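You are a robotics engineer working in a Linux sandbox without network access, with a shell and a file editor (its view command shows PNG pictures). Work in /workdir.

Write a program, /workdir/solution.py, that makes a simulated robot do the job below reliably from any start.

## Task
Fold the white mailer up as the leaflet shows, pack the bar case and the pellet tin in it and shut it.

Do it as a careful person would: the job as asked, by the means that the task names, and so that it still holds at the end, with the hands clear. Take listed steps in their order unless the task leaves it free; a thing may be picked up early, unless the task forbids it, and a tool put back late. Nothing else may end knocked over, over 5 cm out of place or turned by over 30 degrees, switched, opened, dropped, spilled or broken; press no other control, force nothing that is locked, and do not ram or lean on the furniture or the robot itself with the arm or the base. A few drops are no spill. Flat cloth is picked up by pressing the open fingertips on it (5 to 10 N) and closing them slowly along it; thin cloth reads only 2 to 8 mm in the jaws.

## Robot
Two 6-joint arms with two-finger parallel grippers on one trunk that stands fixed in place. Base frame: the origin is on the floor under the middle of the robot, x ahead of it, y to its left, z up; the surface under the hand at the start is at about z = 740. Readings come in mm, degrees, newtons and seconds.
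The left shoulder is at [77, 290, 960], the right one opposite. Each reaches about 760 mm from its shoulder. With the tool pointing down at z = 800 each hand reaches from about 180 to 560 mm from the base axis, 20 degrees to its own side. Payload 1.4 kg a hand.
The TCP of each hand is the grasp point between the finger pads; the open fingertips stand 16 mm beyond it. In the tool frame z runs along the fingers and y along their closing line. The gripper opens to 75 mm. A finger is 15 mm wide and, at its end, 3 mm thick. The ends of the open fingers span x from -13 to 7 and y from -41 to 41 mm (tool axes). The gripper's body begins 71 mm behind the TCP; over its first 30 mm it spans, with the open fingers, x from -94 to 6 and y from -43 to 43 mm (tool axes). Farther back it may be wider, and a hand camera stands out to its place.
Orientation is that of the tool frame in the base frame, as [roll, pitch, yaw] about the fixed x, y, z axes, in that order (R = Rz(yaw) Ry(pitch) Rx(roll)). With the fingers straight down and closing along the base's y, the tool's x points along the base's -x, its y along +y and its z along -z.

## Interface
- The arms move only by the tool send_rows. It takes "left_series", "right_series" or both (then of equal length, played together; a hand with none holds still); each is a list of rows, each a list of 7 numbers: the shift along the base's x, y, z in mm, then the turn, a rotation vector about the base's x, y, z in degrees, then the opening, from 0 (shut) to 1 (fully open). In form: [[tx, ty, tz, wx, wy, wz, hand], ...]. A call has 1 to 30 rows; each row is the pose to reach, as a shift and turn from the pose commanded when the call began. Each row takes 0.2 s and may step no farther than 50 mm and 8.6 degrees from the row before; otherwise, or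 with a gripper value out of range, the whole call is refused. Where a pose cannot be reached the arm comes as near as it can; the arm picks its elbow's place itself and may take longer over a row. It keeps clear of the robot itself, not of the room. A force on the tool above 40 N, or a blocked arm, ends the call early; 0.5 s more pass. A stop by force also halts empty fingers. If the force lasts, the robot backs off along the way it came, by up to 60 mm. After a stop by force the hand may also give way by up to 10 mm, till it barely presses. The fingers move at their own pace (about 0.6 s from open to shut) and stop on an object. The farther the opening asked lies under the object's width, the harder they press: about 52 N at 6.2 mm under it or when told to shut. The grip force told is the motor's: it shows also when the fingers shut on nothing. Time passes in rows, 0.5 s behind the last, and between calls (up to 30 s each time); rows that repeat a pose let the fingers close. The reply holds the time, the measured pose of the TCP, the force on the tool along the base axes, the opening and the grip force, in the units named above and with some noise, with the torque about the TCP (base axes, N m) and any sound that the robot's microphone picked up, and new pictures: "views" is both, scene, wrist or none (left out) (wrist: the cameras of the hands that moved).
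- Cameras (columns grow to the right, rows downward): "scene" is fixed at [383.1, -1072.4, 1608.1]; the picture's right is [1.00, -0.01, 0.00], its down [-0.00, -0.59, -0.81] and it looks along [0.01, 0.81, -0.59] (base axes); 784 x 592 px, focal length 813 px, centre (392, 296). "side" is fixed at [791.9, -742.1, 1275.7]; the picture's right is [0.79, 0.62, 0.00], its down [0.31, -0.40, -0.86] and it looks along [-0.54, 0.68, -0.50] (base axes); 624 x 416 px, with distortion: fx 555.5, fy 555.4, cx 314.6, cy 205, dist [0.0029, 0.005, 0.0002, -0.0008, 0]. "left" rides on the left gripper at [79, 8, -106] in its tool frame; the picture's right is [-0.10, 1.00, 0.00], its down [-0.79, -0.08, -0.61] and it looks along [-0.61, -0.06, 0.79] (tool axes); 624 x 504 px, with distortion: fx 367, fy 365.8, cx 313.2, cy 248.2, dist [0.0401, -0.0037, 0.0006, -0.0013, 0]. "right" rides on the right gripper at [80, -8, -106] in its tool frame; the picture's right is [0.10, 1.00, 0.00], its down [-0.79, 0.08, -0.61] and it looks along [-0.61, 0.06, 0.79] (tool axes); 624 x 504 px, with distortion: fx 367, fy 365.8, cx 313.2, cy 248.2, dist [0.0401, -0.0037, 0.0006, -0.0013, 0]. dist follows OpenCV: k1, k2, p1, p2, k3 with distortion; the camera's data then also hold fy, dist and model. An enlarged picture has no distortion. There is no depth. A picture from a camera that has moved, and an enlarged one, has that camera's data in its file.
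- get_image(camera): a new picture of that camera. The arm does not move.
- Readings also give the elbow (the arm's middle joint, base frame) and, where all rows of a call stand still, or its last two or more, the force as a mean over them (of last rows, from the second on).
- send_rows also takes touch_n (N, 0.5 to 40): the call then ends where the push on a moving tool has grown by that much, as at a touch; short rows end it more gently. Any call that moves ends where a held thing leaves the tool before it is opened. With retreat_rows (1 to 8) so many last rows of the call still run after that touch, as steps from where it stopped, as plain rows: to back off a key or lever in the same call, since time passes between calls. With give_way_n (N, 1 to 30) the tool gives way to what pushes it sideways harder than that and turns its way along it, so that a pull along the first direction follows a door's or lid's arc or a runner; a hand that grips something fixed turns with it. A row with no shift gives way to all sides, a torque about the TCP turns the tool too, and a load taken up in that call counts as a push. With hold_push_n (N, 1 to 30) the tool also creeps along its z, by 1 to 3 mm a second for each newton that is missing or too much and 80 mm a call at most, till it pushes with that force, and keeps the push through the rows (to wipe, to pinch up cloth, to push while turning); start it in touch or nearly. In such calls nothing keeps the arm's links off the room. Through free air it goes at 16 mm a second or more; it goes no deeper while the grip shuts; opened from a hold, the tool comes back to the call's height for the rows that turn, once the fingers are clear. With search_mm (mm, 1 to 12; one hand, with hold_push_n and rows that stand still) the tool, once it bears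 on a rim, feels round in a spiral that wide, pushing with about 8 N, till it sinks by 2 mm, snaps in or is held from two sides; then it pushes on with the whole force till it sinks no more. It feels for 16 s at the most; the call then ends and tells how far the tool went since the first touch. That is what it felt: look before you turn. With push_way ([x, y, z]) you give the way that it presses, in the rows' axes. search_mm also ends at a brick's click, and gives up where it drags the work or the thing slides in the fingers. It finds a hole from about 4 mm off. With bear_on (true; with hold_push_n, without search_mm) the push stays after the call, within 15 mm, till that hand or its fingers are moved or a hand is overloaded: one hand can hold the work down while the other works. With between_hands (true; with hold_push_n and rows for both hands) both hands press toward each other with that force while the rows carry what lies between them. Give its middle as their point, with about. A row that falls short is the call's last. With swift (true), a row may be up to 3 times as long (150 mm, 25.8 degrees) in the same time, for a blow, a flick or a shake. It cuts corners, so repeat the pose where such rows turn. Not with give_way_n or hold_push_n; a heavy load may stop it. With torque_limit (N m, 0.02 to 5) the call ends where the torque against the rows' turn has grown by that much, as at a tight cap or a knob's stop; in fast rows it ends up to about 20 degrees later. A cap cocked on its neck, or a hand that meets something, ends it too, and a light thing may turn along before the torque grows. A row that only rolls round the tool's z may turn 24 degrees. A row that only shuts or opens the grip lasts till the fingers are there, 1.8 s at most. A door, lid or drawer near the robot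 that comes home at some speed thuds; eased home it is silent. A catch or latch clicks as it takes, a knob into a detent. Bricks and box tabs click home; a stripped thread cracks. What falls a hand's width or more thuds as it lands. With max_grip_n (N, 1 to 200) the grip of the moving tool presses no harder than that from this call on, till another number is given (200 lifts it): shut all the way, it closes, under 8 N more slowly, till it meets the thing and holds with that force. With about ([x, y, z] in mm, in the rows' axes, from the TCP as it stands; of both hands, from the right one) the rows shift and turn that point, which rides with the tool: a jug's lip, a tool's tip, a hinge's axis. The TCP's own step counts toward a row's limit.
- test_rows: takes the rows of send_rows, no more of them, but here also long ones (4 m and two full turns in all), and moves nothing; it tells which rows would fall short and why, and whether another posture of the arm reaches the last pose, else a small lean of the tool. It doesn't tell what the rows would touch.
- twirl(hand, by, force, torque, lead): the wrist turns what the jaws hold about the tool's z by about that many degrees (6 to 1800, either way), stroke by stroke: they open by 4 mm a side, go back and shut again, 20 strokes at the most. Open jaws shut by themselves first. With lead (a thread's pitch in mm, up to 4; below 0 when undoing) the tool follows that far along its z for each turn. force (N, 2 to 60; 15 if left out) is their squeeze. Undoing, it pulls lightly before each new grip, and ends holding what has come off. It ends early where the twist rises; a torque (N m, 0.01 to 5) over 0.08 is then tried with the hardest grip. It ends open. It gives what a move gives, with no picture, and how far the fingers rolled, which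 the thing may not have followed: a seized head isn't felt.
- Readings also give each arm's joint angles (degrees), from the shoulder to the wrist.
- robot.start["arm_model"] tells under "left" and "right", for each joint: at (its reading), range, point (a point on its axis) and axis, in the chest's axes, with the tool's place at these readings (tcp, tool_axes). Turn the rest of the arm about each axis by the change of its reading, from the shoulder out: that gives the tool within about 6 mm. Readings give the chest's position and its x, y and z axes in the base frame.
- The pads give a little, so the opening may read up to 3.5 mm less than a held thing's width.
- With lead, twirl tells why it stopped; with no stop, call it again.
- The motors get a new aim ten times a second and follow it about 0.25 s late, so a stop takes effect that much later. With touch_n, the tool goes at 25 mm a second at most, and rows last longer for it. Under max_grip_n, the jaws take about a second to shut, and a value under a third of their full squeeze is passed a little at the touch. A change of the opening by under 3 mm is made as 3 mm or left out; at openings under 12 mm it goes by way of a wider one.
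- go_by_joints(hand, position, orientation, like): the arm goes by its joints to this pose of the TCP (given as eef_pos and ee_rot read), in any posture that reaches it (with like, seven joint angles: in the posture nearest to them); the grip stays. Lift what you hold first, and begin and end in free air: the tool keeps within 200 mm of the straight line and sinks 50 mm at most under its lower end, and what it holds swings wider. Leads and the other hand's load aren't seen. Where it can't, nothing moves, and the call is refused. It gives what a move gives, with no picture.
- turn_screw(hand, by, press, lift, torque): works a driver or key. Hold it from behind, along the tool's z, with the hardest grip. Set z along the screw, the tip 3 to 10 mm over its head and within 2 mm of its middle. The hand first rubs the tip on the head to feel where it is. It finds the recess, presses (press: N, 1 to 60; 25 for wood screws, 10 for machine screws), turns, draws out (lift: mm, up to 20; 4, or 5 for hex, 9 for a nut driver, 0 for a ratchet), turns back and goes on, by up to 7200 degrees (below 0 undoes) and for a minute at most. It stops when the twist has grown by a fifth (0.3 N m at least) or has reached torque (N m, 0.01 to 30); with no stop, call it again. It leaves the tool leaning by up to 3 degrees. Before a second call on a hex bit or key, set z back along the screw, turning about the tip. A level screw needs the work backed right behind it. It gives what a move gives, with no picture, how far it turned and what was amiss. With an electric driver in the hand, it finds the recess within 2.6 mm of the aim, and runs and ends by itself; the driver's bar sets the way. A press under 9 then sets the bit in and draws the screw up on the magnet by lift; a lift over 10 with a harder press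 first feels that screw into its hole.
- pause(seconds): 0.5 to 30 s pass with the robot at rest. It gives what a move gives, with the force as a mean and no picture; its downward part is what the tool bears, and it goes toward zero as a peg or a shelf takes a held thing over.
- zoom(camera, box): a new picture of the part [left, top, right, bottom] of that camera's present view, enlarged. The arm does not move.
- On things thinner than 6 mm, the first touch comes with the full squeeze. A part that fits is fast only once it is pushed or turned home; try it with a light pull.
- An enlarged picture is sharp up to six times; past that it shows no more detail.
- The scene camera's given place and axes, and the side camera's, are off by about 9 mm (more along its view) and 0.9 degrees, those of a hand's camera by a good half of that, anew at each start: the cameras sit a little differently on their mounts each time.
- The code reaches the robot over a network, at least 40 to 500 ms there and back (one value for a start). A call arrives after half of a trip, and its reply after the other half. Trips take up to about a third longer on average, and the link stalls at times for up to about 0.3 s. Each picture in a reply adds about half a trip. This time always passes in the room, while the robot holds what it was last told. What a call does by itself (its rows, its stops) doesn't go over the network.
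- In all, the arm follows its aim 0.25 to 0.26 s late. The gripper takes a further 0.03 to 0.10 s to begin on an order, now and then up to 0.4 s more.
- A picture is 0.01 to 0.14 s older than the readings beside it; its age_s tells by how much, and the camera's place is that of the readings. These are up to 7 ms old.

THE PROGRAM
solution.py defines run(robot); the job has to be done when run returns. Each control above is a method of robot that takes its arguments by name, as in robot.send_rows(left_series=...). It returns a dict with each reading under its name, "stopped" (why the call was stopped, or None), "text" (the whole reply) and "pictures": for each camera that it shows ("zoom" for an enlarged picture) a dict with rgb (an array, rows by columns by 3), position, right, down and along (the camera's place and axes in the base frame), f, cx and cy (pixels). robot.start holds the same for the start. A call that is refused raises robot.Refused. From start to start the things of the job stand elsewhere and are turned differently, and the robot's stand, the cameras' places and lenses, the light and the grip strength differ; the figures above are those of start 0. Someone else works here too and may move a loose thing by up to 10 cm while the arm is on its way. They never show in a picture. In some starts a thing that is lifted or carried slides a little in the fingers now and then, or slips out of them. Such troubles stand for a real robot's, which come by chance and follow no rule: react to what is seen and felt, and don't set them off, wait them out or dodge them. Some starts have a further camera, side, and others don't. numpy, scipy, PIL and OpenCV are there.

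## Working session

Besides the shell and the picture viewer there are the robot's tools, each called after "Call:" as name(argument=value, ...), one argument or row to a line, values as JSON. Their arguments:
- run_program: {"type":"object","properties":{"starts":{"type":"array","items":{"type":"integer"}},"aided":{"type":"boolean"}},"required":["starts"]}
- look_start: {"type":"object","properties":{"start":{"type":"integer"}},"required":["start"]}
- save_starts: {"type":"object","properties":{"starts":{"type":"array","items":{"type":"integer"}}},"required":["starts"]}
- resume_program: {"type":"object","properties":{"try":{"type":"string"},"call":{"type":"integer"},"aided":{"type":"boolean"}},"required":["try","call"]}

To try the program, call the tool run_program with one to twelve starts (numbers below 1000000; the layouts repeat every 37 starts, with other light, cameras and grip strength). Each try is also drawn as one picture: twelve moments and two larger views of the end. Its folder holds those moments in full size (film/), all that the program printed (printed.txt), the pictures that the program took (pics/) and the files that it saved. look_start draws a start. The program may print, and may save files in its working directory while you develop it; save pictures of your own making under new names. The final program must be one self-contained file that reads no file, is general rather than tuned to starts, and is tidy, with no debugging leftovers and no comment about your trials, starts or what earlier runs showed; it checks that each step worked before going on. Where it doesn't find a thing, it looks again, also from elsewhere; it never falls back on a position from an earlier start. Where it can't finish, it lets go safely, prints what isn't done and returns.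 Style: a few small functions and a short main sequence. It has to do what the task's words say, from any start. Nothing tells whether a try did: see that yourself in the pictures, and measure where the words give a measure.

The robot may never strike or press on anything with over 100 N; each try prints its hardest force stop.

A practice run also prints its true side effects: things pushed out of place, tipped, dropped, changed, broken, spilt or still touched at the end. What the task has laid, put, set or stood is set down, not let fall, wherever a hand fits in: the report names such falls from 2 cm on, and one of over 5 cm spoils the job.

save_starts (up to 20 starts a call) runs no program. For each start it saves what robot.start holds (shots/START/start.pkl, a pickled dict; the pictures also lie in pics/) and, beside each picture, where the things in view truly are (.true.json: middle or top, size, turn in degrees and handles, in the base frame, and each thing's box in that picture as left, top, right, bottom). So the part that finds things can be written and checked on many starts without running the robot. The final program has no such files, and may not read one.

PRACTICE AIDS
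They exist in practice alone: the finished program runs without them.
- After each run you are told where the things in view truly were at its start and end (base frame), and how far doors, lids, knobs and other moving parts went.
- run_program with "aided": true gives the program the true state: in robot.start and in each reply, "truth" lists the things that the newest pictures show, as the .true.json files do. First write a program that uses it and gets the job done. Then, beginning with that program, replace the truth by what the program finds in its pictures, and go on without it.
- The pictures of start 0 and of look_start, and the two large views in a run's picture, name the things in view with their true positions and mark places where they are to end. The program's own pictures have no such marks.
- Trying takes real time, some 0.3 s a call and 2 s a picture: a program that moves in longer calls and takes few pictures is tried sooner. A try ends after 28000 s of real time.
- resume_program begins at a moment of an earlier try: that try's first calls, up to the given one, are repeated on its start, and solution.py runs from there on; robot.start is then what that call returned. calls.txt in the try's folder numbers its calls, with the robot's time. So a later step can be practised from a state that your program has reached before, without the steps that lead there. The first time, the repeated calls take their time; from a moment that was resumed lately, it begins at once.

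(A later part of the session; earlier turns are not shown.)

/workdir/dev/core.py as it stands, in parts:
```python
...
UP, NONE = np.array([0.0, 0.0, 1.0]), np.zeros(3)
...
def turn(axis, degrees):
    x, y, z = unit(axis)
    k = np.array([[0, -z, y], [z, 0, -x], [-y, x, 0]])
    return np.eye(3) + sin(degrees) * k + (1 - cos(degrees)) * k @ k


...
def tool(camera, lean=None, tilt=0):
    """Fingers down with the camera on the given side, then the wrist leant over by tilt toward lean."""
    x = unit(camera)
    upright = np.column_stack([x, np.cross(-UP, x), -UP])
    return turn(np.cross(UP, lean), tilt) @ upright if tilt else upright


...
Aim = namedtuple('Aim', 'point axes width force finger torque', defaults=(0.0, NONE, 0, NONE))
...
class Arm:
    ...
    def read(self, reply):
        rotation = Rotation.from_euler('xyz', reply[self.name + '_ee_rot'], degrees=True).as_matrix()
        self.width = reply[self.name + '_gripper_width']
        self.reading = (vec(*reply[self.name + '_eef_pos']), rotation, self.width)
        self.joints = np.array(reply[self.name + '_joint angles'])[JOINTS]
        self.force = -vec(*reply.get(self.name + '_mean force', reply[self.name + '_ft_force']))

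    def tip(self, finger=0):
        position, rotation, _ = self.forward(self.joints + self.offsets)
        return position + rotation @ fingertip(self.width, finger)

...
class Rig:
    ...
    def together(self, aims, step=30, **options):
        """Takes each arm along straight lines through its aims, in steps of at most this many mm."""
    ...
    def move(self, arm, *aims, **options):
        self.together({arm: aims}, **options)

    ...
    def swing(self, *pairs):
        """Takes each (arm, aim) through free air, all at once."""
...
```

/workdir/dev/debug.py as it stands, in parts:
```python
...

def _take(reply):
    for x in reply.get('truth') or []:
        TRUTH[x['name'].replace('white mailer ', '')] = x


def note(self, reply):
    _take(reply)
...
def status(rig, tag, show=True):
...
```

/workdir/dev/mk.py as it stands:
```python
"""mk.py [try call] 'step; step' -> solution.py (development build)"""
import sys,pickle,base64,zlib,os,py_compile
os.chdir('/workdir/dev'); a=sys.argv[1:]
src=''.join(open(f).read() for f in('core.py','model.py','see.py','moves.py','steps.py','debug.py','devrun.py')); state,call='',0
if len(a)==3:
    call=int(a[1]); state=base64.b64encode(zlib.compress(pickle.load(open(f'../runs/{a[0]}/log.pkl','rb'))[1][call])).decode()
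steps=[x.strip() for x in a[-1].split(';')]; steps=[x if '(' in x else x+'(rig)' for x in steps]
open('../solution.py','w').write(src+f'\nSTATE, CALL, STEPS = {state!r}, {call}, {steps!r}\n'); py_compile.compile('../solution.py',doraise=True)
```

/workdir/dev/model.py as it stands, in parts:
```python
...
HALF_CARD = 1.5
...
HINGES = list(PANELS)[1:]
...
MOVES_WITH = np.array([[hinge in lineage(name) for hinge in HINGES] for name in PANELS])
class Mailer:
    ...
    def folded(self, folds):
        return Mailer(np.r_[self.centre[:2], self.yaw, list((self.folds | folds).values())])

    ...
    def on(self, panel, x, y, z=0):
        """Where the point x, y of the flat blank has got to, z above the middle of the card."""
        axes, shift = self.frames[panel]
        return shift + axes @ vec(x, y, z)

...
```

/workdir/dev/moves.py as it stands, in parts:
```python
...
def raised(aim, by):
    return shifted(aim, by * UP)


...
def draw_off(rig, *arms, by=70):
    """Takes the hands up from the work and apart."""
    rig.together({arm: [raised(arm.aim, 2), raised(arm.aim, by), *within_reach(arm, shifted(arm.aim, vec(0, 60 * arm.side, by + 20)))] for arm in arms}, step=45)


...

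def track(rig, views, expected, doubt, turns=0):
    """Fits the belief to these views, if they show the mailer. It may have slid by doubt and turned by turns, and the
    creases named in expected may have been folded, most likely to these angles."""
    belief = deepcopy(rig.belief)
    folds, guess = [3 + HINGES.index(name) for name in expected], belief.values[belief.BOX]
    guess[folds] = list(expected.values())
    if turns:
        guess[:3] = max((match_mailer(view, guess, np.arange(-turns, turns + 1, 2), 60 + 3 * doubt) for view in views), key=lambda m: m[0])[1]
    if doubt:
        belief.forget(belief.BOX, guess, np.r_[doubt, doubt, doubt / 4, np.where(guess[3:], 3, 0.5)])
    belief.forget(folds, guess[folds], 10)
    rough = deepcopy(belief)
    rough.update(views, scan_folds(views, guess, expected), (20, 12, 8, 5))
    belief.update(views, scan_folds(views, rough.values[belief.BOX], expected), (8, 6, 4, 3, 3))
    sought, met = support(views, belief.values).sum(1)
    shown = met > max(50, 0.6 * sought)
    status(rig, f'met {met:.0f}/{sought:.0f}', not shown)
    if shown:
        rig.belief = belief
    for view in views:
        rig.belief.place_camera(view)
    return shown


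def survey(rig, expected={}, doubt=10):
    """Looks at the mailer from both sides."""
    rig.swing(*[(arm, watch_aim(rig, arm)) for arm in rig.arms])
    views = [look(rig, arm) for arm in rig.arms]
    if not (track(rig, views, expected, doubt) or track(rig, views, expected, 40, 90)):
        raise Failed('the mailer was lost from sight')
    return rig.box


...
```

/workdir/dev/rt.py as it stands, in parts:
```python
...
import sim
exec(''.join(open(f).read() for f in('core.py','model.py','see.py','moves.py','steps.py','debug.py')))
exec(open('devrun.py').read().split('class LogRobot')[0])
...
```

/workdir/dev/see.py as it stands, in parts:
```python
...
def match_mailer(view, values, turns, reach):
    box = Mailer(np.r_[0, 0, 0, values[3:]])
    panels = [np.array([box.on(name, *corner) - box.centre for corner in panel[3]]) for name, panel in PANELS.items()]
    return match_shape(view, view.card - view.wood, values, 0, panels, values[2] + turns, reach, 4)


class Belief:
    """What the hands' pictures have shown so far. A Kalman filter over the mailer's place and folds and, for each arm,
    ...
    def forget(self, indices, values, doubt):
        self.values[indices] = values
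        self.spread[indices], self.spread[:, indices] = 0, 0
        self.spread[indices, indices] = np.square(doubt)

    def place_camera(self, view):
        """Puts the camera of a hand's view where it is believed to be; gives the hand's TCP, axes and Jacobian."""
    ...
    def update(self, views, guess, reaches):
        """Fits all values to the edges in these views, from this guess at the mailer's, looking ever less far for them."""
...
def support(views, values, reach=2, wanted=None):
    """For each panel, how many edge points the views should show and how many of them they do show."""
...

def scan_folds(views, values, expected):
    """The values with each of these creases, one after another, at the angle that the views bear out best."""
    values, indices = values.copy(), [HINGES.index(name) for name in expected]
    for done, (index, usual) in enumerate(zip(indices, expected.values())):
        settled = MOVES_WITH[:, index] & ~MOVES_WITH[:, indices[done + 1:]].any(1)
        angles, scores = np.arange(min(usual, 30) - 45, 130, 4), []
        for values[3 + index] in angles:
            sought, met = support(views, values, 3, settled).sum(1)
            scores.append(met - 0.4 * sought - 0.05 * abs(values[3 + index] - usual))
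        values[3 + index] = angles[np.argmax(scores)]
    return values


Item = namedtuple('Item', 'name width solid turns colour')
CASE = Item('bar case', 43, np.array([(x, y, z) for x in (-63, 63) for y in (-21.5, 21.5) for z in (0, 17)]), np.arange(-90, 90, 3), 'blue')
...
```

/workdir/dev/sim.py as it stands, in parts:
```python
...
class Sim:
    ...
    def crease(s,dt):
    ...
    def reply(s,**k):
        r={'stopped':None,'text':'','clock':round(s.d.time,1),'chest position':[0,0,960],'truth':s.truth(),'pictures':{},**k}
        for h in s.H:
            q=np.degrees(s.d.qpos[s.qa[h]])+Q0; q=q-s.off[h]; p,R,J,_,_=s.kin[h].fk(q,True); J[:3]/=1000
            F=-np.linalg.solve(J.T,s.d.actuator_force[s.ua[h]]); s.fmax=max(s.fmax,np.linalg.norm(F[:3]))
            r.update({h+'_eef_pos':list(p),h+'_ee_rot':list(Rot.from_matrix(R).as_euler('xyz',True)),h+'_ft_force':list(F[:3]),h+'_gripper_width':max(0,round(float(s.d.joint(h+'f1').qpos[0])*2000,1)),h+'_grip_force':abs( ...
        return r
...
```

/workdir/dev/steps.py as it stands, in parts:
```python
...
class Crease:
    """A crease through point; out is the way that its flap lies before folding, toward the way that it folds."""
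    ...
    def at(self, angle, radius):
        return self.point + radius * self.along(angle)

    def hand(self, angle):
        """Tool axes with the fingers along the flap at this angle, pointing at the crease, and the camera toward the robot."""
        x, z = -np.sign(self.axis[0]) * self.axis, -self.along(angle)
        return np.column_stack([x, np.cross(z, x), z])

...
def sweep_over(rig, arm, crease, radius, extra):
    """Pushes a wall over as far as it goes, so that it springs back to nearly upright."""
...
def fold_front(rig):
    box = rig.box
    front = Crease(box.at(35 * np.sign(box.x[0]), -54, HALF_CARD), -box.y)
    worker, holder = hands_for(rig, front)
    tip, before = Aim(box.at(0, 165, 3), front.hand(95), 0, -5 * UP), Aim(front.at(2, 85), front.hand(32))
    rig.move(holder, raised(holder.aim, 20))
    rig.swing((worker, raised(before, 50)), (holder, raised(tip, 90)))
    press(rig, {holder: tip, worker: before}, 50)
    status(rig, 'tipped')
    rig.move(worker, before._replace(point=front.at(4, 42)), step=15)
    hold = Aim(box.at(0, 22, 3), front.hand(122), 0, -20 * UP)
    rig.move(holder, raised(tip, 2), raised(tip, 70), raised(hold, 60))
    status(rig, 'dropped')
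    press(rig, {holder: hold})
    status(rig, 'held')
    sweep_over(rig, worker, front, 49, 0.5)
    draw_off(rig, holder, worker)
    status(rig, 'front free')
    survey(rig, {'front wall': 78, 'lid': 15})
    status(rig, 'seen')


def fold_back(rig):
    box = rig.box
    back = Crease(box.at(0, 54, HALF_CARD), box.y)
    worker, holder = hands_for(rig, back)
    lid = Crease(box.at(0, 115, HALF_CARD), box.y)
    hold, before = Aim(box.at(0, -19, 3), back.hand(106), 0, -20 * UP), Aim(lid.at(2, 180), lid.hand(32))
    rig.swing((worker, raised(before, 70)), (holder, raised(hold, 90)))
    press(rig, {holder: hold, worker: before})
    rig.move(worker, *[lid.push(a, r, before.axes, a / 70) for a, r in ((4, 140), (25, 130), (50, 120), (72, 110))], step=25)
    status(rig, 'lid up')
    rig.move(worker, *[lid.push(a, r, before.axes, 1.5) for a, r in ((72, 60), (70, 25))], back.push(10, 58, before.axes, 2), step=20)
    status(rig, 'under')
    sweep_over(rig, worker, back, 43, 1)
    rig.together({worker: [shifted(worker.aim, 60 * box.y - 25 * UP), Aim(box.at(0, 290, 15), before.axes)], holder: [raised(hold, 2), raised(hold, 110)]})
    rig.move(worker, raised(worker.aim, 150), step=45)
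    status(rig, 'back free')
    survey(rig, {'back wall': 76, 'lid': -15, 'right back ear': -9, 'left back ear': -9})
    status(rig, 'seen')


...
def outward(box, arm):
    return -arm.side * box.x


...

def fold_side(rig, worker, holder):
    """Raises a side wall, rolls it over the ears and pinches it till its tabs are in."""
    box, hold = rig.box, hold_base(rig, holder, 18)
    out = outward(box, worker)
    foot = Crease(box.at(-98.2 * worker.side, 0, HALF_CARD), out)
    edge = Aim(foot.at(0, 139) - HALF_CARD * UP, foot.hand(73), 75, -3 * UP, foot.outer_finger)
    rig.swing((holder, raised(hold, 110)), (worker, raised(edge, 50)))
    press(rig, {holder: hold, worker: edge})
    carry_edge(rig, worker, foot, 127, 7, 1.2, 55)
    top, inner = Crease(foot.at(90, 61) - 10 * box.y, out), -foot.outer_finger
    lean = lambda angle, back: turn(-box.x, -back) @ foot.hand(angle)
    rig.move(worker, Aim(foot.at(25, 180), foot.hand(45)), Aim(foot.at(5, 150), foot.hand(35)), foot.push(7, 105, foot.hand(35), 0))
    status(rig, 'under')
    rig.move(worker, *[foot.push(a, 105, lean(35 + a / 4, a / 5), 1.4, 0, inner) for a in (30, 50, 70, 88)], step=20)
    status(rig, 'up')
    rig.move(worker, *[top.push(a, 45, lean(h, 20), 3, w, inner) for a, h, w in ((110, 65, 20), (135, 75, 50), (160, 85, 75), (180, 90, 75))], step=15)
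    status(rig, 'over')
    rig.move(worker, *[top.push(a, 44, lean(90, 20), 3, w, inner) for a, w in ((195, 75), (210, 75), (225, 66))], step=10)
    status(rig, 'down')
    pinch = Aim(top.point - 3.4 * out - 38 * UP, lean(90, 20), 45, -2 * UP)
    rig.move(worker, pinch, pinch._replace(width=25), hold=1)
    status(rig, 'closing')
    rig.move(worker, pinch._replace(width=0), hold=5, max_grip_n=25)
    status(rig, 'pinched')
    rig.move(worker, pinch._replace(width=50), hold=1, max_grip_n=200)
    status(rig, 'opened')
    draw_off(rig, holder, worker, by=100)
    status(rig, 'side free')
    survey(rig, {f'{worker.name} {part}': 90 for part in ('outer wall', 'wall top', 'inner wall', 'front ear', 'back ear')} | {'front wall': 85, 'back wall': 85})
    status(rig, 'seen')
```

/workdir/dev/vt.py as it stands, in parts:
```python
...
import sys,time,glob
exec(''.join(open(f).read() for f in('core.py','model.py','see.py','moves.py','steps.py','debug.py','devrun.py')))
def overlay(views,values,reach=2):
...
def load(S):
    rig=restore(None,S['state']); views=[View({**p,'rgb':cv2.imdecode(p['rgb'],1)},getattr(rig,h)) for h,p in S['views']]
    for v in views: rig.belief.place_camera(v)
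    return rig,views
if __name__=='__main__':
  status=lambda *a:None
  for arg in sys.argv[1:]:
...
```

View /workdir/runs/021_start25/film.png

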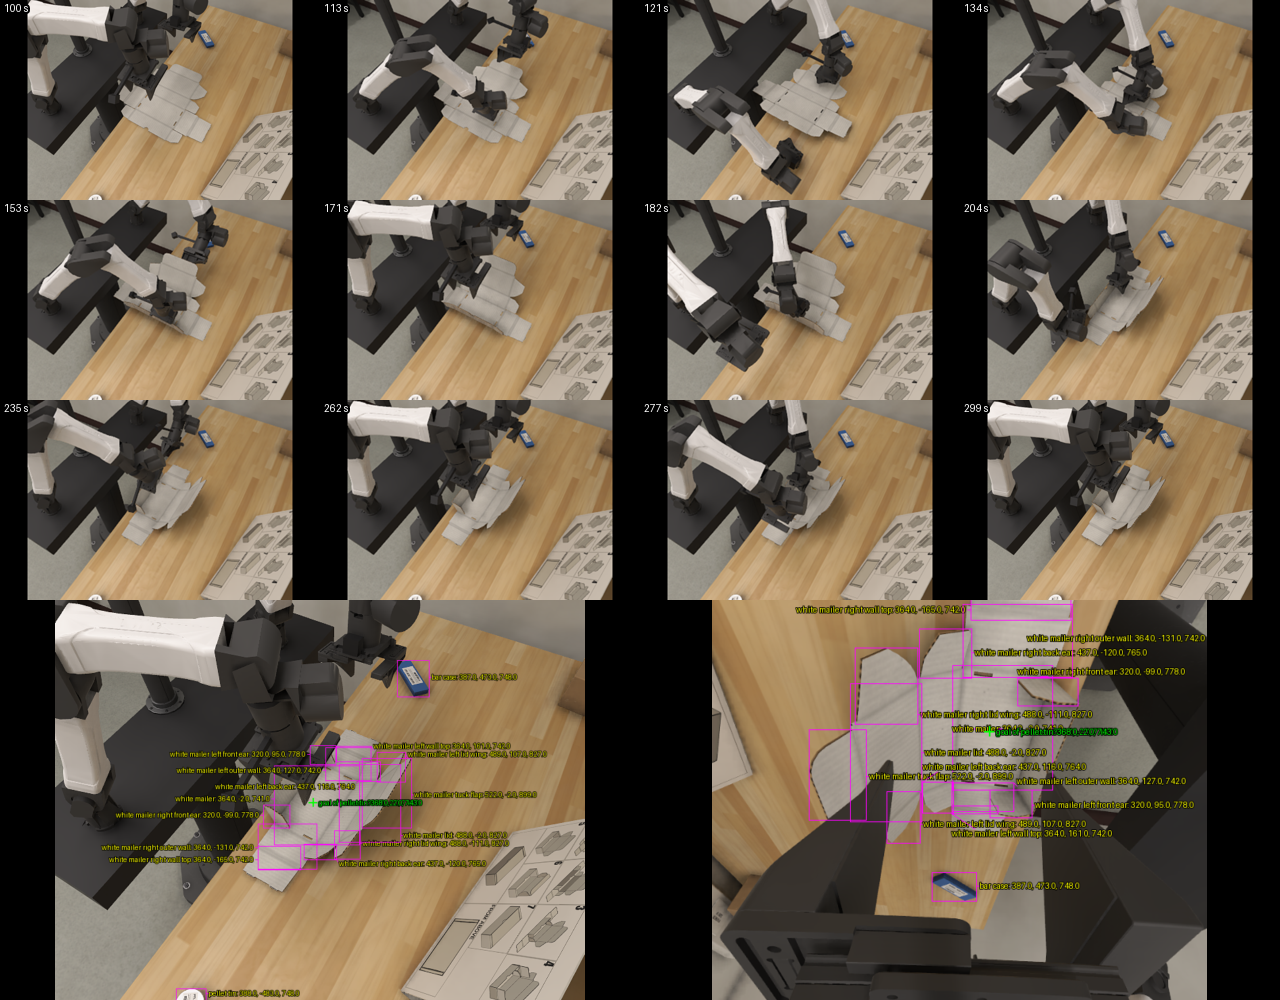

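```bash
cd /workdir/dev; tail -22 ../runs/020_start25/printed.txt | cut -c1-170; grep -n "def sweep_over" -A10 ../runs/020_start25/solution.py; grep -n "sweep_over(rig, worker" ../runs/020_start25/solution.py
```

```text
gap: TF1 lid16 | L -1,227,142 e -1,1,0 F -0,-0,0 | R -0,22,64 e -0,2,1 F -0,-0,1
== 60 crack_lid(rig)
tipped: at393,-37,-1 tilt13 lid14 | L -3,165,3 e -3,0,0 F 1,-0,-6 | R 36,-140,7 e 1,-1,2 F 1,0,-0
dropped: at393,-36,0 tilt4 | L -2,24,61 e -2,2,-2 F 1,-2,0 | R 34,-96,6 e -1,0,1 F 1,1,-0
held: tilt0 FW11 | L -4,24,1 e -4,2,-2 F 1,-1,-23 | R 34,-98,2 e -1,-2,-2 F 1,-0,3
swept: FW56 | R 33,-73,39 e -2,-1,-6 F 0,3,3
swept: FW105 | R 35,-37,38 e 0,-4,-5 F -0,5,-2
swept: FW136 RFE-2 LFE-2 | R 34,-21,26 e -1,-6,-2 F -0,6,-6
swept: FW143 RFE-18 LFE-18 | R 35,-19,20 e 0,-12,12 F 3,7,-17
front free: FW78 RFE-6 LFE-6 | L -3,84,92 e -2,2,-1 F -1,1,-0 | R 37,-137,133 e 1,3,2 F 1,-1,0
seen: box 388,-34,360 FW82 lid15 | | R -1,-110,255 e 0,1,0 F 0,-0,-0
== 75 fold_front(rig)
lid up: BW12 lid54 | L 0,154,108 e 0,3,3 F -1,-3,-1 | R -2,-20,0 e -2,-1,-3 F -0,-0,-22
under: at394,-37,0 BW4 lid52 | L 2,116,11 e 2,5,2 F 1,-4,-2
swept: at394,-39,0 BW70 lid31 | L 3,69,59 e 3,-4,14 F 0,-4,-1 | R -2,-22,1 e -2,-3,-2 F 0,0,-22
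swept: TF-1 BW117 lid-9 | L 2,21,56 e 2,-12,12 F 0,-4,-4
swept: BW136 lid-35 RBE-3 LBE-3 | L 2,5,43 e 2,-10,15 F 1,-5,-10
swept: BW145 lid-50 RBE-21 LBE-21 | L 2,1,33 e 2,-7,24 F 2,-4,-21
back free: BW75 lid-14 RBE-10 LBE-10 | R -1,-17,112 e -1,2,-1 F 0,-1,0
met 296/689: | R -1,-102,256 e -0,1,1 F -0,-0,-0
met 296/689:
FAILED the mailer was lost from sight
822:def sweep_over(rig, arm, crease, extra):
823-    """Pushes a wall over till it lies on the base, so that it springs back to upright."""
824-    hand = lambda a: crease.hand(np.interp(a, (50, 110, 170), (32, 44, 52)))
825-    for angles in range(20, 71, 10), range(80, 121, 10), range(130, 151, 10), (160, 170, 175):
826-        rig.move(arm, *[crease.push(a, 47, hand(a), np.interp(a, (90, 120, 150, 175), (4.6, 4.6 + extra, 6 + extra, 10 + extra))) for a in angles], step=12)
827-        status(rig, 'swept')
828-    rig.move(arm, *[crease.push(a, 47, hand(a), max(0, 3 * (a - 90) / 80)) for a in (165, 140, 120, 100, 80, 60)], step=20)
829-
830-
831-def crack_lid(rig):
832-    box = rig.box
858:    sweep_over(rig, worker, front, 0)
877:    sweep_over(rig, worker, back, 3)
```

```bash
cd /workdir/dev; export OMP_NUM_THREADS=1; python3 - <<'E'
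import re
s=open('steps.py').read()
a=s.index('def sweep_over'); b=s.index('def crack_lid')
s=s[:a]+'''def sweep_over(rig, arm, crease, radius):
    """Pushes a wall over as far as it goes, the harder the more it lags, so that it springs back to nearly upright."""
    push = lambda a, force: crease.push(a, radius, crease.hand(np.interp(a, (50, 110, 150), (32, 44, 52))), force)
    angle, force = 10, 4
    while force < 14 and angle < 148:
        goal = min(angle + 26, 155)
        rig.move(arm, *[push(a, force) for a in np.linspace(angle, goal, 4)[1:]], step=12)
        angle = crease.angle_of(arm.tip())
        force += max(-1, (goal - angle - 3) / 6)
        status(rig, f'swept {angle:.0f} {force:.1f}')
    rig.move(arm, *[push(a, max(0, a - 90) / 20) for a in np.linspace(angle, 60, 5)], step=20)


'''+s[b:]
s=s.replace('''    def hand(self, angle):''','''    def angle_of(self, point):
        return (np.degrees(np.arctan2((point - self.point) @ self.toward, (point - self.point) @ self.out)) + 90) % 360 - 90

    def hand(self, angle):''')
s=s.replace('sweep_over(rig, worker, front, 49, 0.5)','sweep_over(rig, worker, front, 49)').replace('sweep_over(rig, worker, back, 43, 1)','sweep_over(rig, worker, back, 52)')
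a=s.index('def fold_side')
s=s[:a]+'''def fold_side(rig, worker, holder):
    """Raises a side wall, rolls it over the ears and pinches it till its tabs are in."""
    box = rig.box
    out = outward(box, worker)
    foot, top = (Crease(box.at(-98.2 * worker.side, y, HALF_CARD + z), out) for y, z in ((-15, 0), (-5, 61)))
    inner = -foot.outer_finger
    lean = lambda angle, back: turn(-box.x, -back) @ foot.hand(angle)
    hold = Aim(box.folded({'front wall': 88}).on('front wall', 40 * worker.side, -85), tool(-out, -out, 25), 0)
    before = Aim(foot.at(2, 150), foot.hand(35))
    rig.swing((holder, raised(hold._replace(width=50), 80)), (worker, raised(before, 50)))
    rig.together({holder: [raised(hold._replace(width=50), z) for z in (20, 0)], worker: [raised(before, z) for z in (20, 0)]})
    rig.move(holder, hold, hold=4, max_grip_n=30)
    rig.move(holder, raised(hold, 30))
    status(rig, 'lifted')
    rig.move(worker, before._replace(point=foot.at(2, 105)), step=20)
    rig.move(holder, hold, hold._replace(force=-12 * UP), step=15)
    status(rig, 'under')
    rig.move(worker, *[foot.push(a, 105, lean(35 + a / 4, a / 5), 1.4, 0, inner) for a in (15, 30, 50, 70, 88)], step=20)
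    status(rig, 'up')
    rig.move(worker, *[top.push(a, 45, lean(h, 20), 3, w, inner) for a, h, w in ((110, 65, 20), (135, 75, 50), (160, 85, 75), (180, 90, 75))], step=15)
    status(rig, 'over')
    rig.move(worker, *[top.push(a, 44, lean(90, 20), 3, w, inner) for a, w in ((195, 75), (210, 75), (225, 66))], step=10)
    status(rig, 'down')
    pinch = Aim(top.point - 3.4 * out - 38 * UP, lean(90, 20), 45, -2 * UP)
    rig.move(worker, pinch, pinch._replace(width=25), hold=1)
    status(rig, 'closing')
    rig.move(worker, pinch._replace(width=0), hold=5, max_grip_n=25)
    status(rig, 'pinched')
    rig.together({worker: [pinch._replace(width=50)], holder: [hold._replace(width=30)]}, hold=1, max_grip_n=200)
    status(rig, 'opened')
    draw_off(rig, holder, worker, by=100)
    status(rig, 'side free')
    survey(rig, {f'{worker.name} {part}': 90 for part in ('outer wall', 'wall top', 'inner wall', 'front ear', 'back ear')} | {'front wall': 85, 'back wall': 85})
    status(rig, 'seen')
'''
open('steps.py','w').write(s)
E
time python3 rt.py ears side1 'fold_side(rig,R,L)'
```

```text
lifted: box 357,-3,-90 FW75 BW74 lid-16 RFE84 RBE83 LFE83 LBE83 | at355,-5,-90 tilt18 FW72 BW69 lid-15 RFE83 RBE83 LFE83 LBE82 | L -39,-54,64 e 1,1,2 F 1,0,1 w3 | R 248,-16,6 e 0,-1,-1 F 1,2,-1
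under: at356,-2,-89 tilt0 FW90 BW73 ROW6 RWT4 RIW3 | L -41,-56,30 e -1,-1,-3 F 0,-0,-13 w3 | R 205,-15,3 e 2,-0,-2 F -3,-2,2
up: at355,-2,-89 RFE89 RBE88 ROW86 | R 103,-16,108 e -2,-1,1 F -1,-4,-0
over: at356,-2,-89 RBE97 ROW89 RWT64 RIW38 | R 57,-16,61 e 4,-11,-4 F -4,3,-3 ('hands', (25, 99.0, 'left finger1 2', 'right finger1 2'))
down: RBE89 RWT54 RIW87 | R 63,-10,36 e -2,-5,2 F 4,1,-7 w66 ('hands', (25, 99.4, 'left finger1 2', 'right finger1 2'))
closing: RWT51 RIW105 | R 86,-7,27 e -8,-2,3 F -0,2,-5 w27 ('hands', (26, 102.4, 'left j5', 'right j5'))
pinched: RWT54 RIW124 | R 95,-7,25 e -0,-2,0 F -2,0,-4 w9 ('hands', (26, 102.6, 'left j5', 'right j5'))
opened: at355,-4,-89 FW80 RWT44 RIW99 | L -44,-60,27 e -4,-4,-5 F 1,0,1 w30 | R 85,-5,25 e -9,0,1 F 0,1,-3 w50 ('hands', (28, 105.0, 'left j5', 'right j5'))
side free: at343,36,-94 tilt19 BW70 RFE85 RBE84 ROW46 RWT31 RIW66 | L -101,-54,153 e -1,1,1 F -2,-2,-1 w30 | R 156,-5,145 e 1,0,1 F 2,-2,-1 w50 ('hands', (24, 106.4, 'left j5', 'right j5'))
met 353/860: at353,35,-94 tilt39 FW78 RFE83
met 71/708:
FAILED the mailer was lost from sight
real	0m8.883s
user	0m8.686s
sys	0m0.088s
```

View /tmp/f.png

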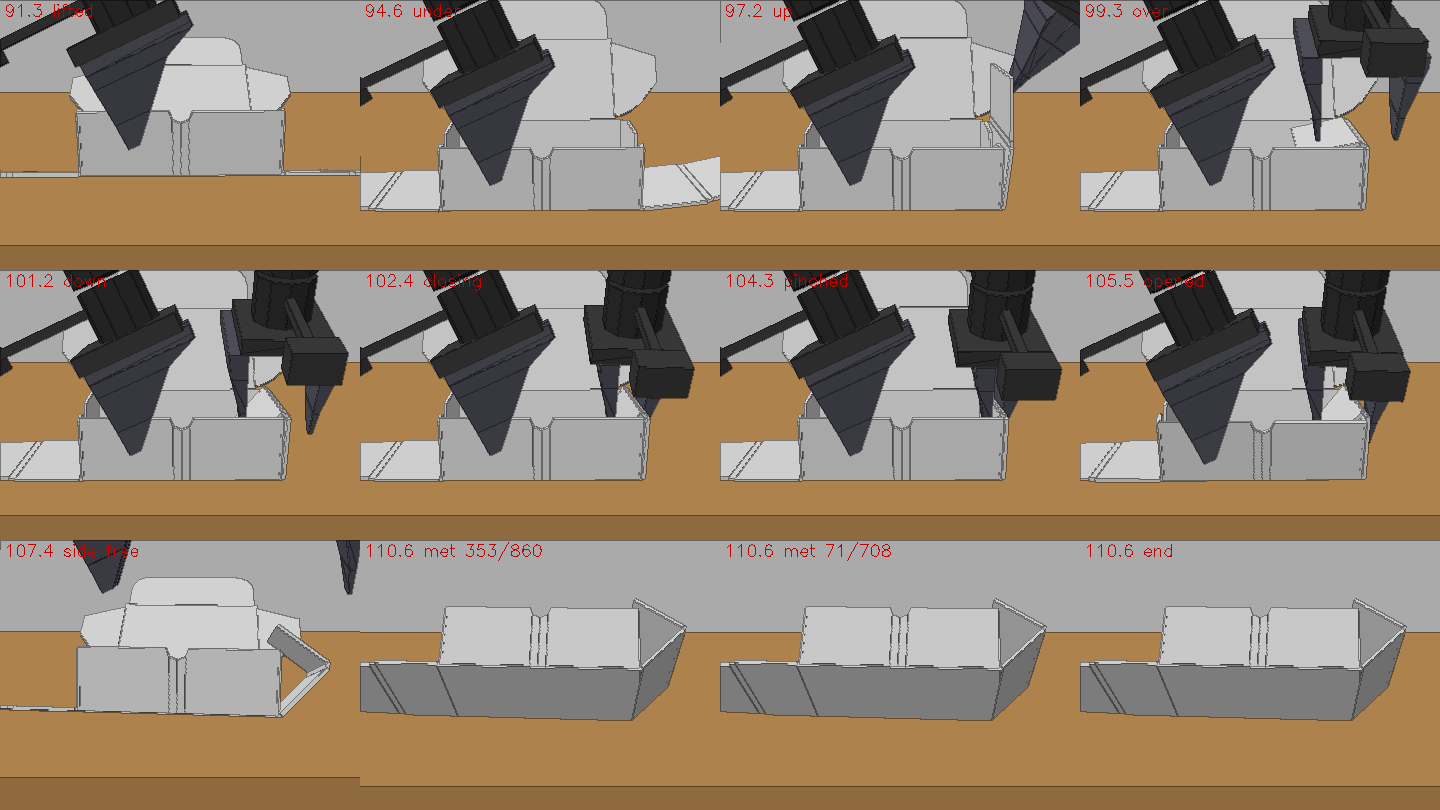

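```bash
cd /workdir/dev; export OMP_NUM_THREADS=1; python3 - <<'E'
import pickle,glob
keys=set()
for f in glob.glob('../runs/*/log.pkl'):
    L=pickle.load(open(f,'rb')); L=L[0] if isinstance(L,tuple) else L
    for e in L:
        r=e[2]
        for k in r:
            if k not in keys: keys.add(k)
        t=r.get('text','')
        if 'sound' in t or 'click' in t or 'thud' in t: print(f,[l for l in t.split('\n') if 'sound' in l or 'click' in l or 'thud' in l][:2])
print(keys)
E
python3 - <<'E'
s=open('/workdir/dev/debug.py').read()
s=s.replace('''    _take(reply)
    return _note''','''    _take(reply)
    for line in reply['text'].split('\\n'):
        if any(word in line for word in ('sound', 'click', 'thud', 'heard')):
            print('  ~', line[:150])
    return _note''')
open('/workdir/dev/debug.py','w').write(s)
s=open('/workdir/dev/steps.py').read()
s=s.replace('''    rig.together({worker: [pinch._replace(width=50)], holder: [hold._replace(width=30)]}, hold=1, max_grip_n=200)
    status(rig, 'opened')
    draw_off(rig, holder, worker, by=100)
''','''    rig.move(worker, pinch._replace(width=0, force=-12 * UP), hold=3, max_grip_n=6)
    status(rig, 'dragged')
    rig.move(worker, pinch._replace(width=50), hold=1, max_grip_n=200)
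    status(rig, 'opened')
    draw_off(rig, worker, by=100)
    rig.move(holder, hold._replace(width=30), hold=1, max_grip_n=200)
    draw_off(rig, holder, by=100)
''')
open('/workdir/dev/steps.py','w').write(s)
E
python3 mk.py 020_start25 75 'fold_back; face_box; fold_ears(rig,rig.right,rig.left); fold_side(rig,rig.right,rig.left)'
```

```text
{'truth', 'right_mean force', 'chest axes', 'right_ee_rot', '4.00 times; it has an f, cx and cy of its own', 'pictures', 'right_grip_force', 'left_mean force', '7.05 times; it has an f, cx and cy of its own', 'right_gripper_width', 'left_joint angles', 'left_eef_pos', 'clock', 'right_joint angles', '4.15 times; it has an f, cx and cy of its own', "left joints allow a turn about the tool's z of", 'arm_model', '3.58 times; it has an f, cx and cy of its own', 'left_grip_force', 'right_eef_pos', "right joints allow a turn about the tool's z of", 'stopped', 'taken', 'left_gripper_width', 'left_ee_rot', '5.16 times; it has an f, cx and cy of its own', 'left hand out of reach, approached as far as the arm can', 'left_torque', 'right hand out of reach, approached as far as the arm can', 'left_ft_force', 'right_ft_force', 'right_torque', 'right_elbow', '2.80 times; it has an f, cx and cy of its own', 'chest position', '2.18 times; it has an f, cx and cy of its own', '3.17 times; it has an f, cx and cy of its own', 'left_elbow', 'text'}
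```

Call:
resume_program(
  try="020_start25",
  call=75,
  aided=true,
)

```text
start 25: the program ran to its end; ended at 207 s after 31 calls; force stops 0; side effects: none; picture: runs/022_start25/film.png
truly, at the start (base frame, mm): white mailer middle [407.0, -8.0, 741.0], turned -83.0 degrees; bar case middle [676.0, 225.0, 748.0], turned 100.0 degrees; white mailer inside top [411.0, -7.0, 743.0], turned -83.0 degrees; pellet tin middle [322.0, -237.0, 748.0], turned -14.0 degrees; white mailer right front ear middle [339.0, -135.0, 741.0], turned to -0.0 degrees (shut 90.0, open 0.0); white mailer front wall middle [324.0, -18.0, 741.0], turned to 0.0 degrees (shut 90.0, open 0.0); white mailer right outer wall middle [423.0, -136.0, 741.0], turned to -0.0 degrees (shut 90.0, open 0.0); white mailer right wall top middle [427.0, -169.0, 741.0], turned to 0.0 degrees (shut 90.0, open 0.0); white mailer right inner wall middle [431.0, -202.0, 741.0], turned to 0.0 degrees (shut 90.0, open 0.0); white mailer right back ear middle [504.0, -116.0, 741.0], turned to 0.0 degrees (shut 90.0, open 0.0); white mailer back wall middle [492.0, 2.0, 741.0], turned to -0.0 degrees (shut 90.0, open 0.0); white mailer left front ear middle [311.0, 100.0, 741.0], turned to -0.0 degrees (shut 90.0, open 0.0); white mailer left outer wall middle [392.0, 120.0, 741.0], turned to -0.0 degrees (shut 90.0, open 0.0); white mailer right lid wing middle [587.0, -96.0, 741.0], turned to 0.0 degrees (shut 90.0, open 0.0); white mailer left wall top middle [388.0, 154.0, 741.0], turned to 0.0 degrees (shut 90.0, open 0.0); white mailer left back ear middle [476.0, 120.0, 741.0], turned to 0.0 degrees (shut 90.0, open 0.0)
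truly, at the end (base frame, mm): white mailer middle [484.0, -263.0, 793.0], turned 33.0 degrees; bar case middle [387.0, 473.0, 748.0], turned 137.0 degrees; white mailer inside top [482.0, -261.0, 790.0], turned 33.0 degrees; pellet tin middle [388.0, -483.0, 748.0], turned -57.0 degrees; white mailer front wall middle [484.0, -263.0, 861.0], turned to 78.1 degrees (shut 90.0, open 0.0); white mailer left front ear middle [386.0, -330.0, 862.0], turned to -6.3 degrees (shut 90.0, open 0.0); white mailer right front ear middle [584.0, -200.0, 862.0], turned to -6.3 degrees (shut 90.0, open 0.0); white mailer lid middle [409.0, -150.0, 751.0], turned to -14.0 degrees (shut 90.0, open 0.0); white mailer left lid wing middle [317.0, -210.0, 751.0], turned to 0.0 degrees (shut 90.0, open 0.0); white mailer tuck flap middle [365.0, -84.0, 744.0], turned to -0.4 degrees (shut 90.0, open 0.0); white mailer back wall middle [454.0, -218.0, 750.0], turned to 73.6 degrees (shut 90.0, open 0.0); white mailer left outer wall middle [376.0, -334.0, 793.0], turned to 0.0 degrees (shut 90.0, open 0.0); white mailer left back ear middle [356.0, -285.0, 748.0], turned to -5.0 degrees (shut 90.0, open 0.0); white mailer left wall top middle [348.0, -353.0, 793.0], turned to -0.0 degrees (shut 90.0, open 0.0); white mailer right lid wing middle [500.0, -89.0, 751.0], turned to 0.0 degrees (shut 90.0, open 0.0); white mailer right outer wall middle [591.0, -192.0, 793.0], turned to 0.0 degrees (shut 90.0, open 0.0)
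truly, parts that move: white mailer right front ear turns from 90 (shut) to 0 (open) degrees: -0 at the start, -6.3 to -0 on the way, -6.3 at the end; white mailer front wall turns from 90 (shut) to 0 (open) degrees: 0 at the start, 0 to 78.3 on the way, 78.1 at the end; white mailer right outer wall turns from 90 (shut) to 0 (open) degrees: -0 at the start, -0 to -0 on the way, 0 at the end; white mailer right wall top turns from 90 (shut) to 0 (open) degrees: 0 at the start, 0 to 0 on the way, 0 at the end; white mailer right inner wall turns from 90 (shut) to 0 (open) degrees: 0 at the start, 0 to 0 on the way, 0 at the end; white mailer right back ear turns from 90 (shut) to 0 (open) degrees: 0 at the start, -23 to 0 on the way, -5 at the end; white mailer back wall turns from 90 (shut) to 0 (open) degrees: -0 at the start, -0 to 145.3 on the way, 73.6 at the end; white mailer left front ear turns from 90 (shut) to 0 (open) degrees: -0 at the start, -6.3 to -0 on the way, -6.3 at the end
lid up: box 388,-34,360 FW82 lid15 | at393,-36,0 FW78 LFE-6 RFE-6 BW12 lid54 | L 1,155,108 e 1,3,3 F -1,-3,-2 | R -3,-19,0 e -3,-0,-3 F 1,0,-22
under: at394,-37,0 BW5 lid51 | L 2,116,12 e 2,4,3 F 1,-4,-2
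swept 24 5.5: BW19 lid39 | L 3,110,26 e 3,12,-3 F -2,-7,2
swept 49 5.2: BW44 lid32 | L 3,92,45 e 3,2,5 F 0,-6,2
swept 83 4.2: BW78 | L 3,62,62 e 3,-9,11 F 0,-3,0
swept 107 4.1: BW103 lid11 | L 2,36,61 e 2,-4,10 F 1,-5,-4
swept 127 4.5: BW125 lid-20 | L 2,15,52 e 2,-6,10 F 1,-3,-5
swept 139 6.4: TF-2 BW136 lid-34 LBE-2 RBE-2 | L 2,7,43 e 2,-2,16 F 3,-6,-10
swept 140 8.3: BW138 lid-37 LBE-6 RBE-6 | L 2,6,41 e 2,-2,15 F 3,-6,-11
swept 142 10.0: lid-40 LBE-9 RBE-9
swept 143 11.5: BW141 lid-42 LBE-12 RBE-12 | L 1,3,40 e 1,-5,13 F 0,-6,-12
swept 145 12.7: lid-45 LBE-15 RBE-15 | L 1,3,37 e 1,-5,11 F 0,-6,-13
swept 147 13.5: BW144 lid-47 LBE-19 RBE-19
swept 148 14.2: lid-50 LBE-23 RBE-23 | L 1,0,35 e 1,-8,9 F 1,-8,-15
back free: BW81 lid-14 LBE-8 RBE-8 | R -1,-17,113 e -1,2,0 F -1,1,0
seen: box 388,-36,360 FW80 BW118 lid-55 RFE-5 LFE-3 | | R -0,-100,256 e 0,2,1 F -0,0,0
== 97 fold_back(rig)
gripped: at484,-263,33 tilt64 TF0 BW74 LBE-5 RBE-5 | L -1,-60,24 e -1,-1,-6 F 1,-0,-0
carried: box 360,0,270 FW80 BW118 lid-55 RFE-5 LFE-3 | | L -1,-60,27 e -1,-1,-2 F -0,-0,-0
met 40/550:
met 87/486:
FAILED the mailer was lost from sight
```

View /workdir/runs/022_start25/film.png

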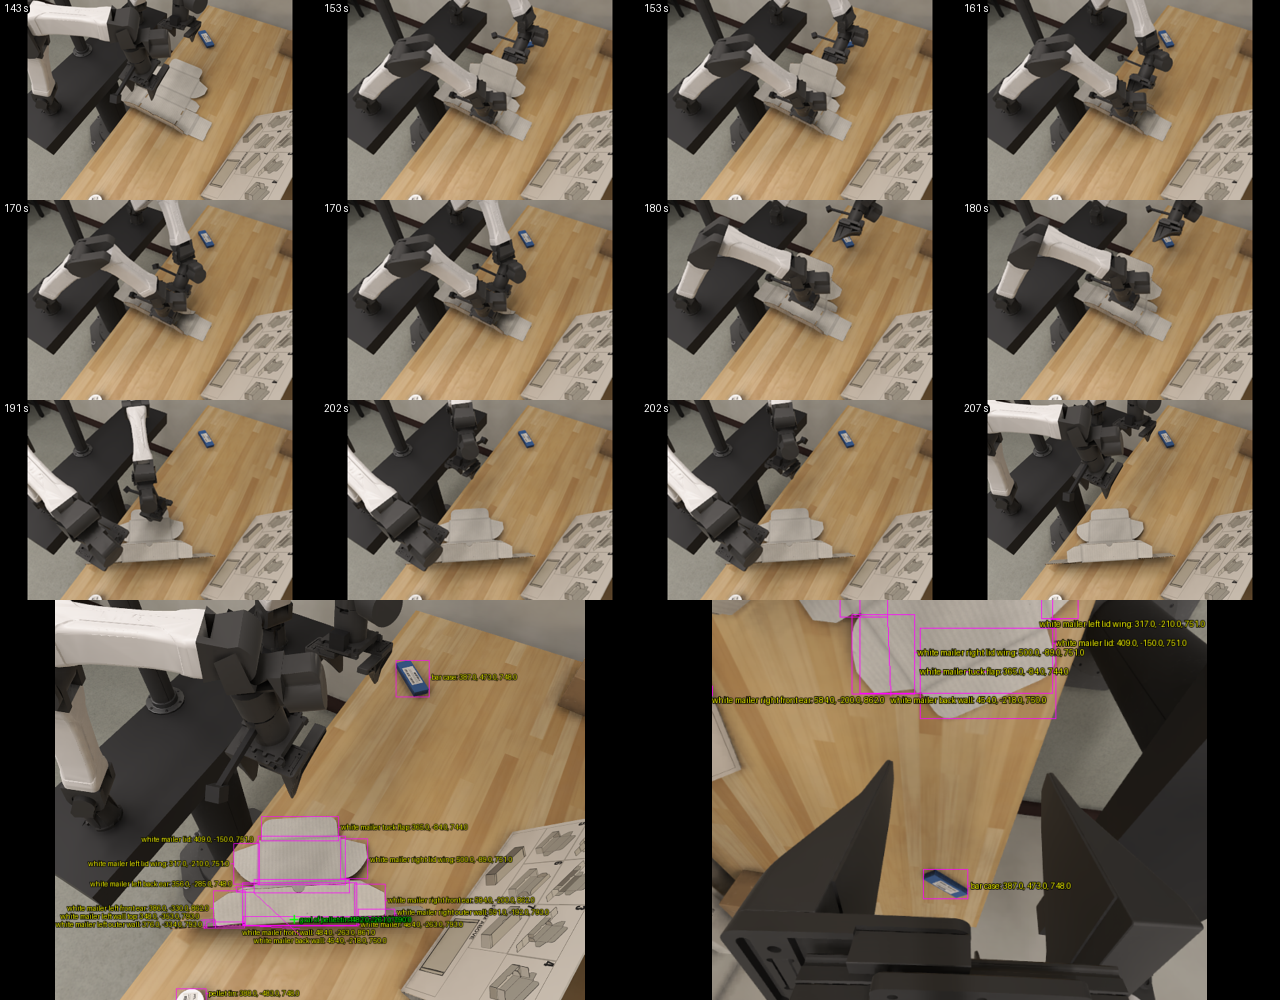

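```bash
cd /workdir/dev; export OMP_NUM_THREADS=1; python3 vt.py 022:97; tail -14 ../runs/022_start25/calls.txt | cut -c1-120
```

```text
022_start25 97 1 508/712 388,-36,360 LFE-3/-6 BW118/81 lid-55/-14 LBE2/-8 RBE2/-8 0.8s
93 178.3 s send_rows
94 179.9 s send_rows
95 183.6 s send_rows
96 183.9 s get_image
97 184.4 s get_image
98 189.0 s send_rows
99 190.6 s send_rows
100 195.2 s send_rows
101 198.8 s send_rows
102 200.6 s send_rows
103 202.4 s send_rows
104 205.8 s send_rows
105 206.1 s get_image
106 206.5 s get_image
```

View /tmp/m.png

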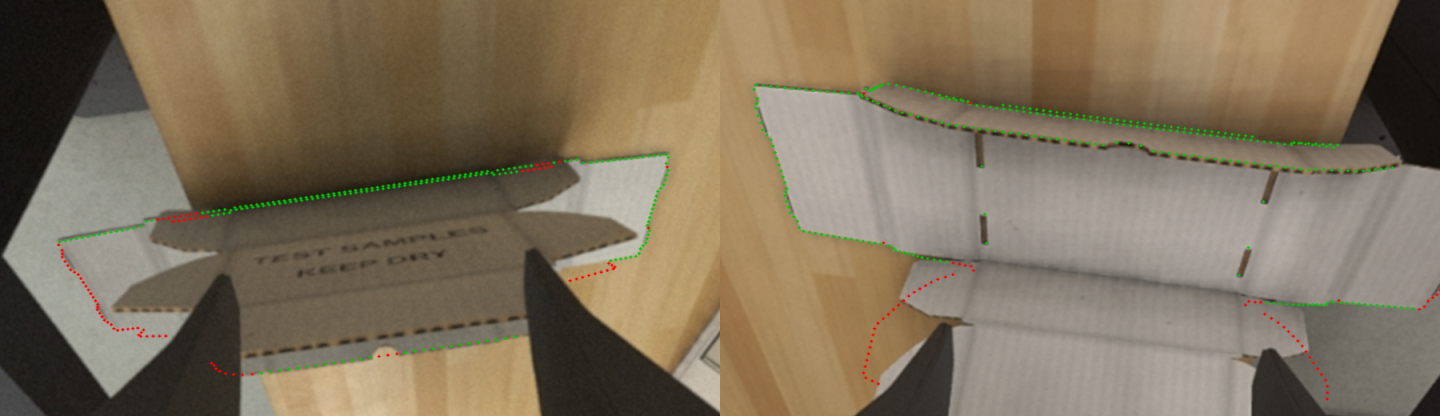

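```bash
cd /workdir/dev; export OMP_NUM_THREADS=1; python3 - <<'E'
s=open('see.py').read()
a=s.index('def scan_folds'); b=s.index("Item = namedtuple")
s=s[:a]+'''def merit(views, values, reach=2, wanted=None):
    sought, met = support(views, values, reach, wanted).sum(1)
    return met - 0.4 * sought


def scan_folds(views, values, indices):
    """The values with each of these folds, one after another, at the angle that the views bear out best."""
    values = values.copy()
    for index in indices:
        usual, angles, scores = values[index], np.arange(-22, 130, 4), []
        for values[index] in angles:
            scores.append(merit(views, values, 3, MOVES_WITH[:, index - 3]) - 0.08 * abs(values[index] - usual))
        values[index] = angles[np.argmax(scores)]
    return values


'''+s[b:]
open('see.py','w').write(s)
s=open('moves.py').read()
a=s.index('def track'); b=s.index("def survey")
s=s[:a]+'''def fit(belief, views, guess, folds, doubt):
    """The belief that these views lead to from this guess, and its merit."""
    belief = deepcopy(belief)
    if doubt:
        belief.forget(belief.BOX, guess, np.r_[doubt, doubt, doubt / 4, np.where(guess[3:], 3, 0.5)])
    belief.forget(folds, guess[folds], 10)
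    rough = deepcopy(belief)
    rough.update(views, guess, (20, 12, 8, 5))
    belief.update(views, scan_folds(views, rough.values[belief.BOX], folds), (8, 6, 4, 3, 3))
    return belief, merit(views, belief.values)


def track(rig, views, expected, doubt, turns=0):
    """Fits the belief to these views, if they show the mailer. It may have slid by doubt and turned by turns, and the
    creases named in expected may have been folded, most likely to these angles."""
    folds, guesses = [3 + HINGES.index(name) for name in expected], np.tile(rig.belief.values[Belief.BOX], (1 + bool(expected), 1))
    guesses[0, folds] = list(expected.values())
    if turns:
        guesses[:, :3] = max((match_mailer(view, guesses[0], np.arange(-turns, turns + 1, 2), 60 + 3 * doubt) for view in views), key=lambda m: m[0])[1]
    fits = [fit(rig.belief, views, guess, folds, doubt) for guess in guesses]
    status(rig, f'merits {[round(f[1]) for f in fits]}', len(fits) > 1)
    belief = max(fits, key=lambda fitted: fitted[1])[0]
    for view in views:
        belief.place_camera(view)
    sought, met = support(views, belief.values).sum(1)
    shown = met > max(50, 0.6 * sought)
    status(rig, f'met {met:.0f}/{sought:.0f}', not shown)
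    if shown:
        rig.belief = belief
    for view in views:
        rig.belief.place_camera(view)
    return shown


'''+s[b:]
open('moves.py','w').write(s)
s=open('vt.py').read()
s=s.replace("status=lambda *a:None","status=lambda r,t,s=True:print('  ',t,end=' ') if s else None")
open('vt.py','w').write(s)
E
python3 vt.py 020 021 022
```

```text
   merits [371, 370] 020_start25 75 1 671/749 388,-35,360 FW79/78 lid15/14 0.9s
   merits [272, 255] 020_start25 89 1 566/736 389,-38,360 lid-14/-14 BW75/75 LFE-2/-6 RFE-1/-6 LBE-11/-10 RBE-10/-10 1.3s
   merits [184, 225] 021_start25 88 1 499/685 388,-40,360 LFE-2/-6 RFE-2/-6 BW42/43 lid33/26 LBE1/0 RBE0/0 1.2s
021_start25 97 1 661/702 359,1,270 0.2s
   merits [360, 318] 021_start25 109 1 636/690 359,1,270 RFE84/84 RBE18/16 0.7s
   merits [365, 316] 021_start25 121 1 639/686 359,-1,270 LFE84/84 LBE19/14 0.6s
   merits [234, 367] 021_start25 137 1 647/701 360,-0,270 FW67/66 RFE84/84 BW38/38 ROW1/0 RBE16/16 RWT1/4 RIW1/-2 1.6s
   merits [292, 268] 022_start25 97 1 588/741 388,-37,360 LFE-3/-6 BW80/81 lid-9/-14 LBE-9/-8 RBE-7/-8 1.3s
   met 40/550    met 87/486 022_start25 106 0 27/567 360,0,270 LFE-3/-6 BW118/74 lid-55/-14 LBE2/-5 RBE2/-5 0.8s
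```

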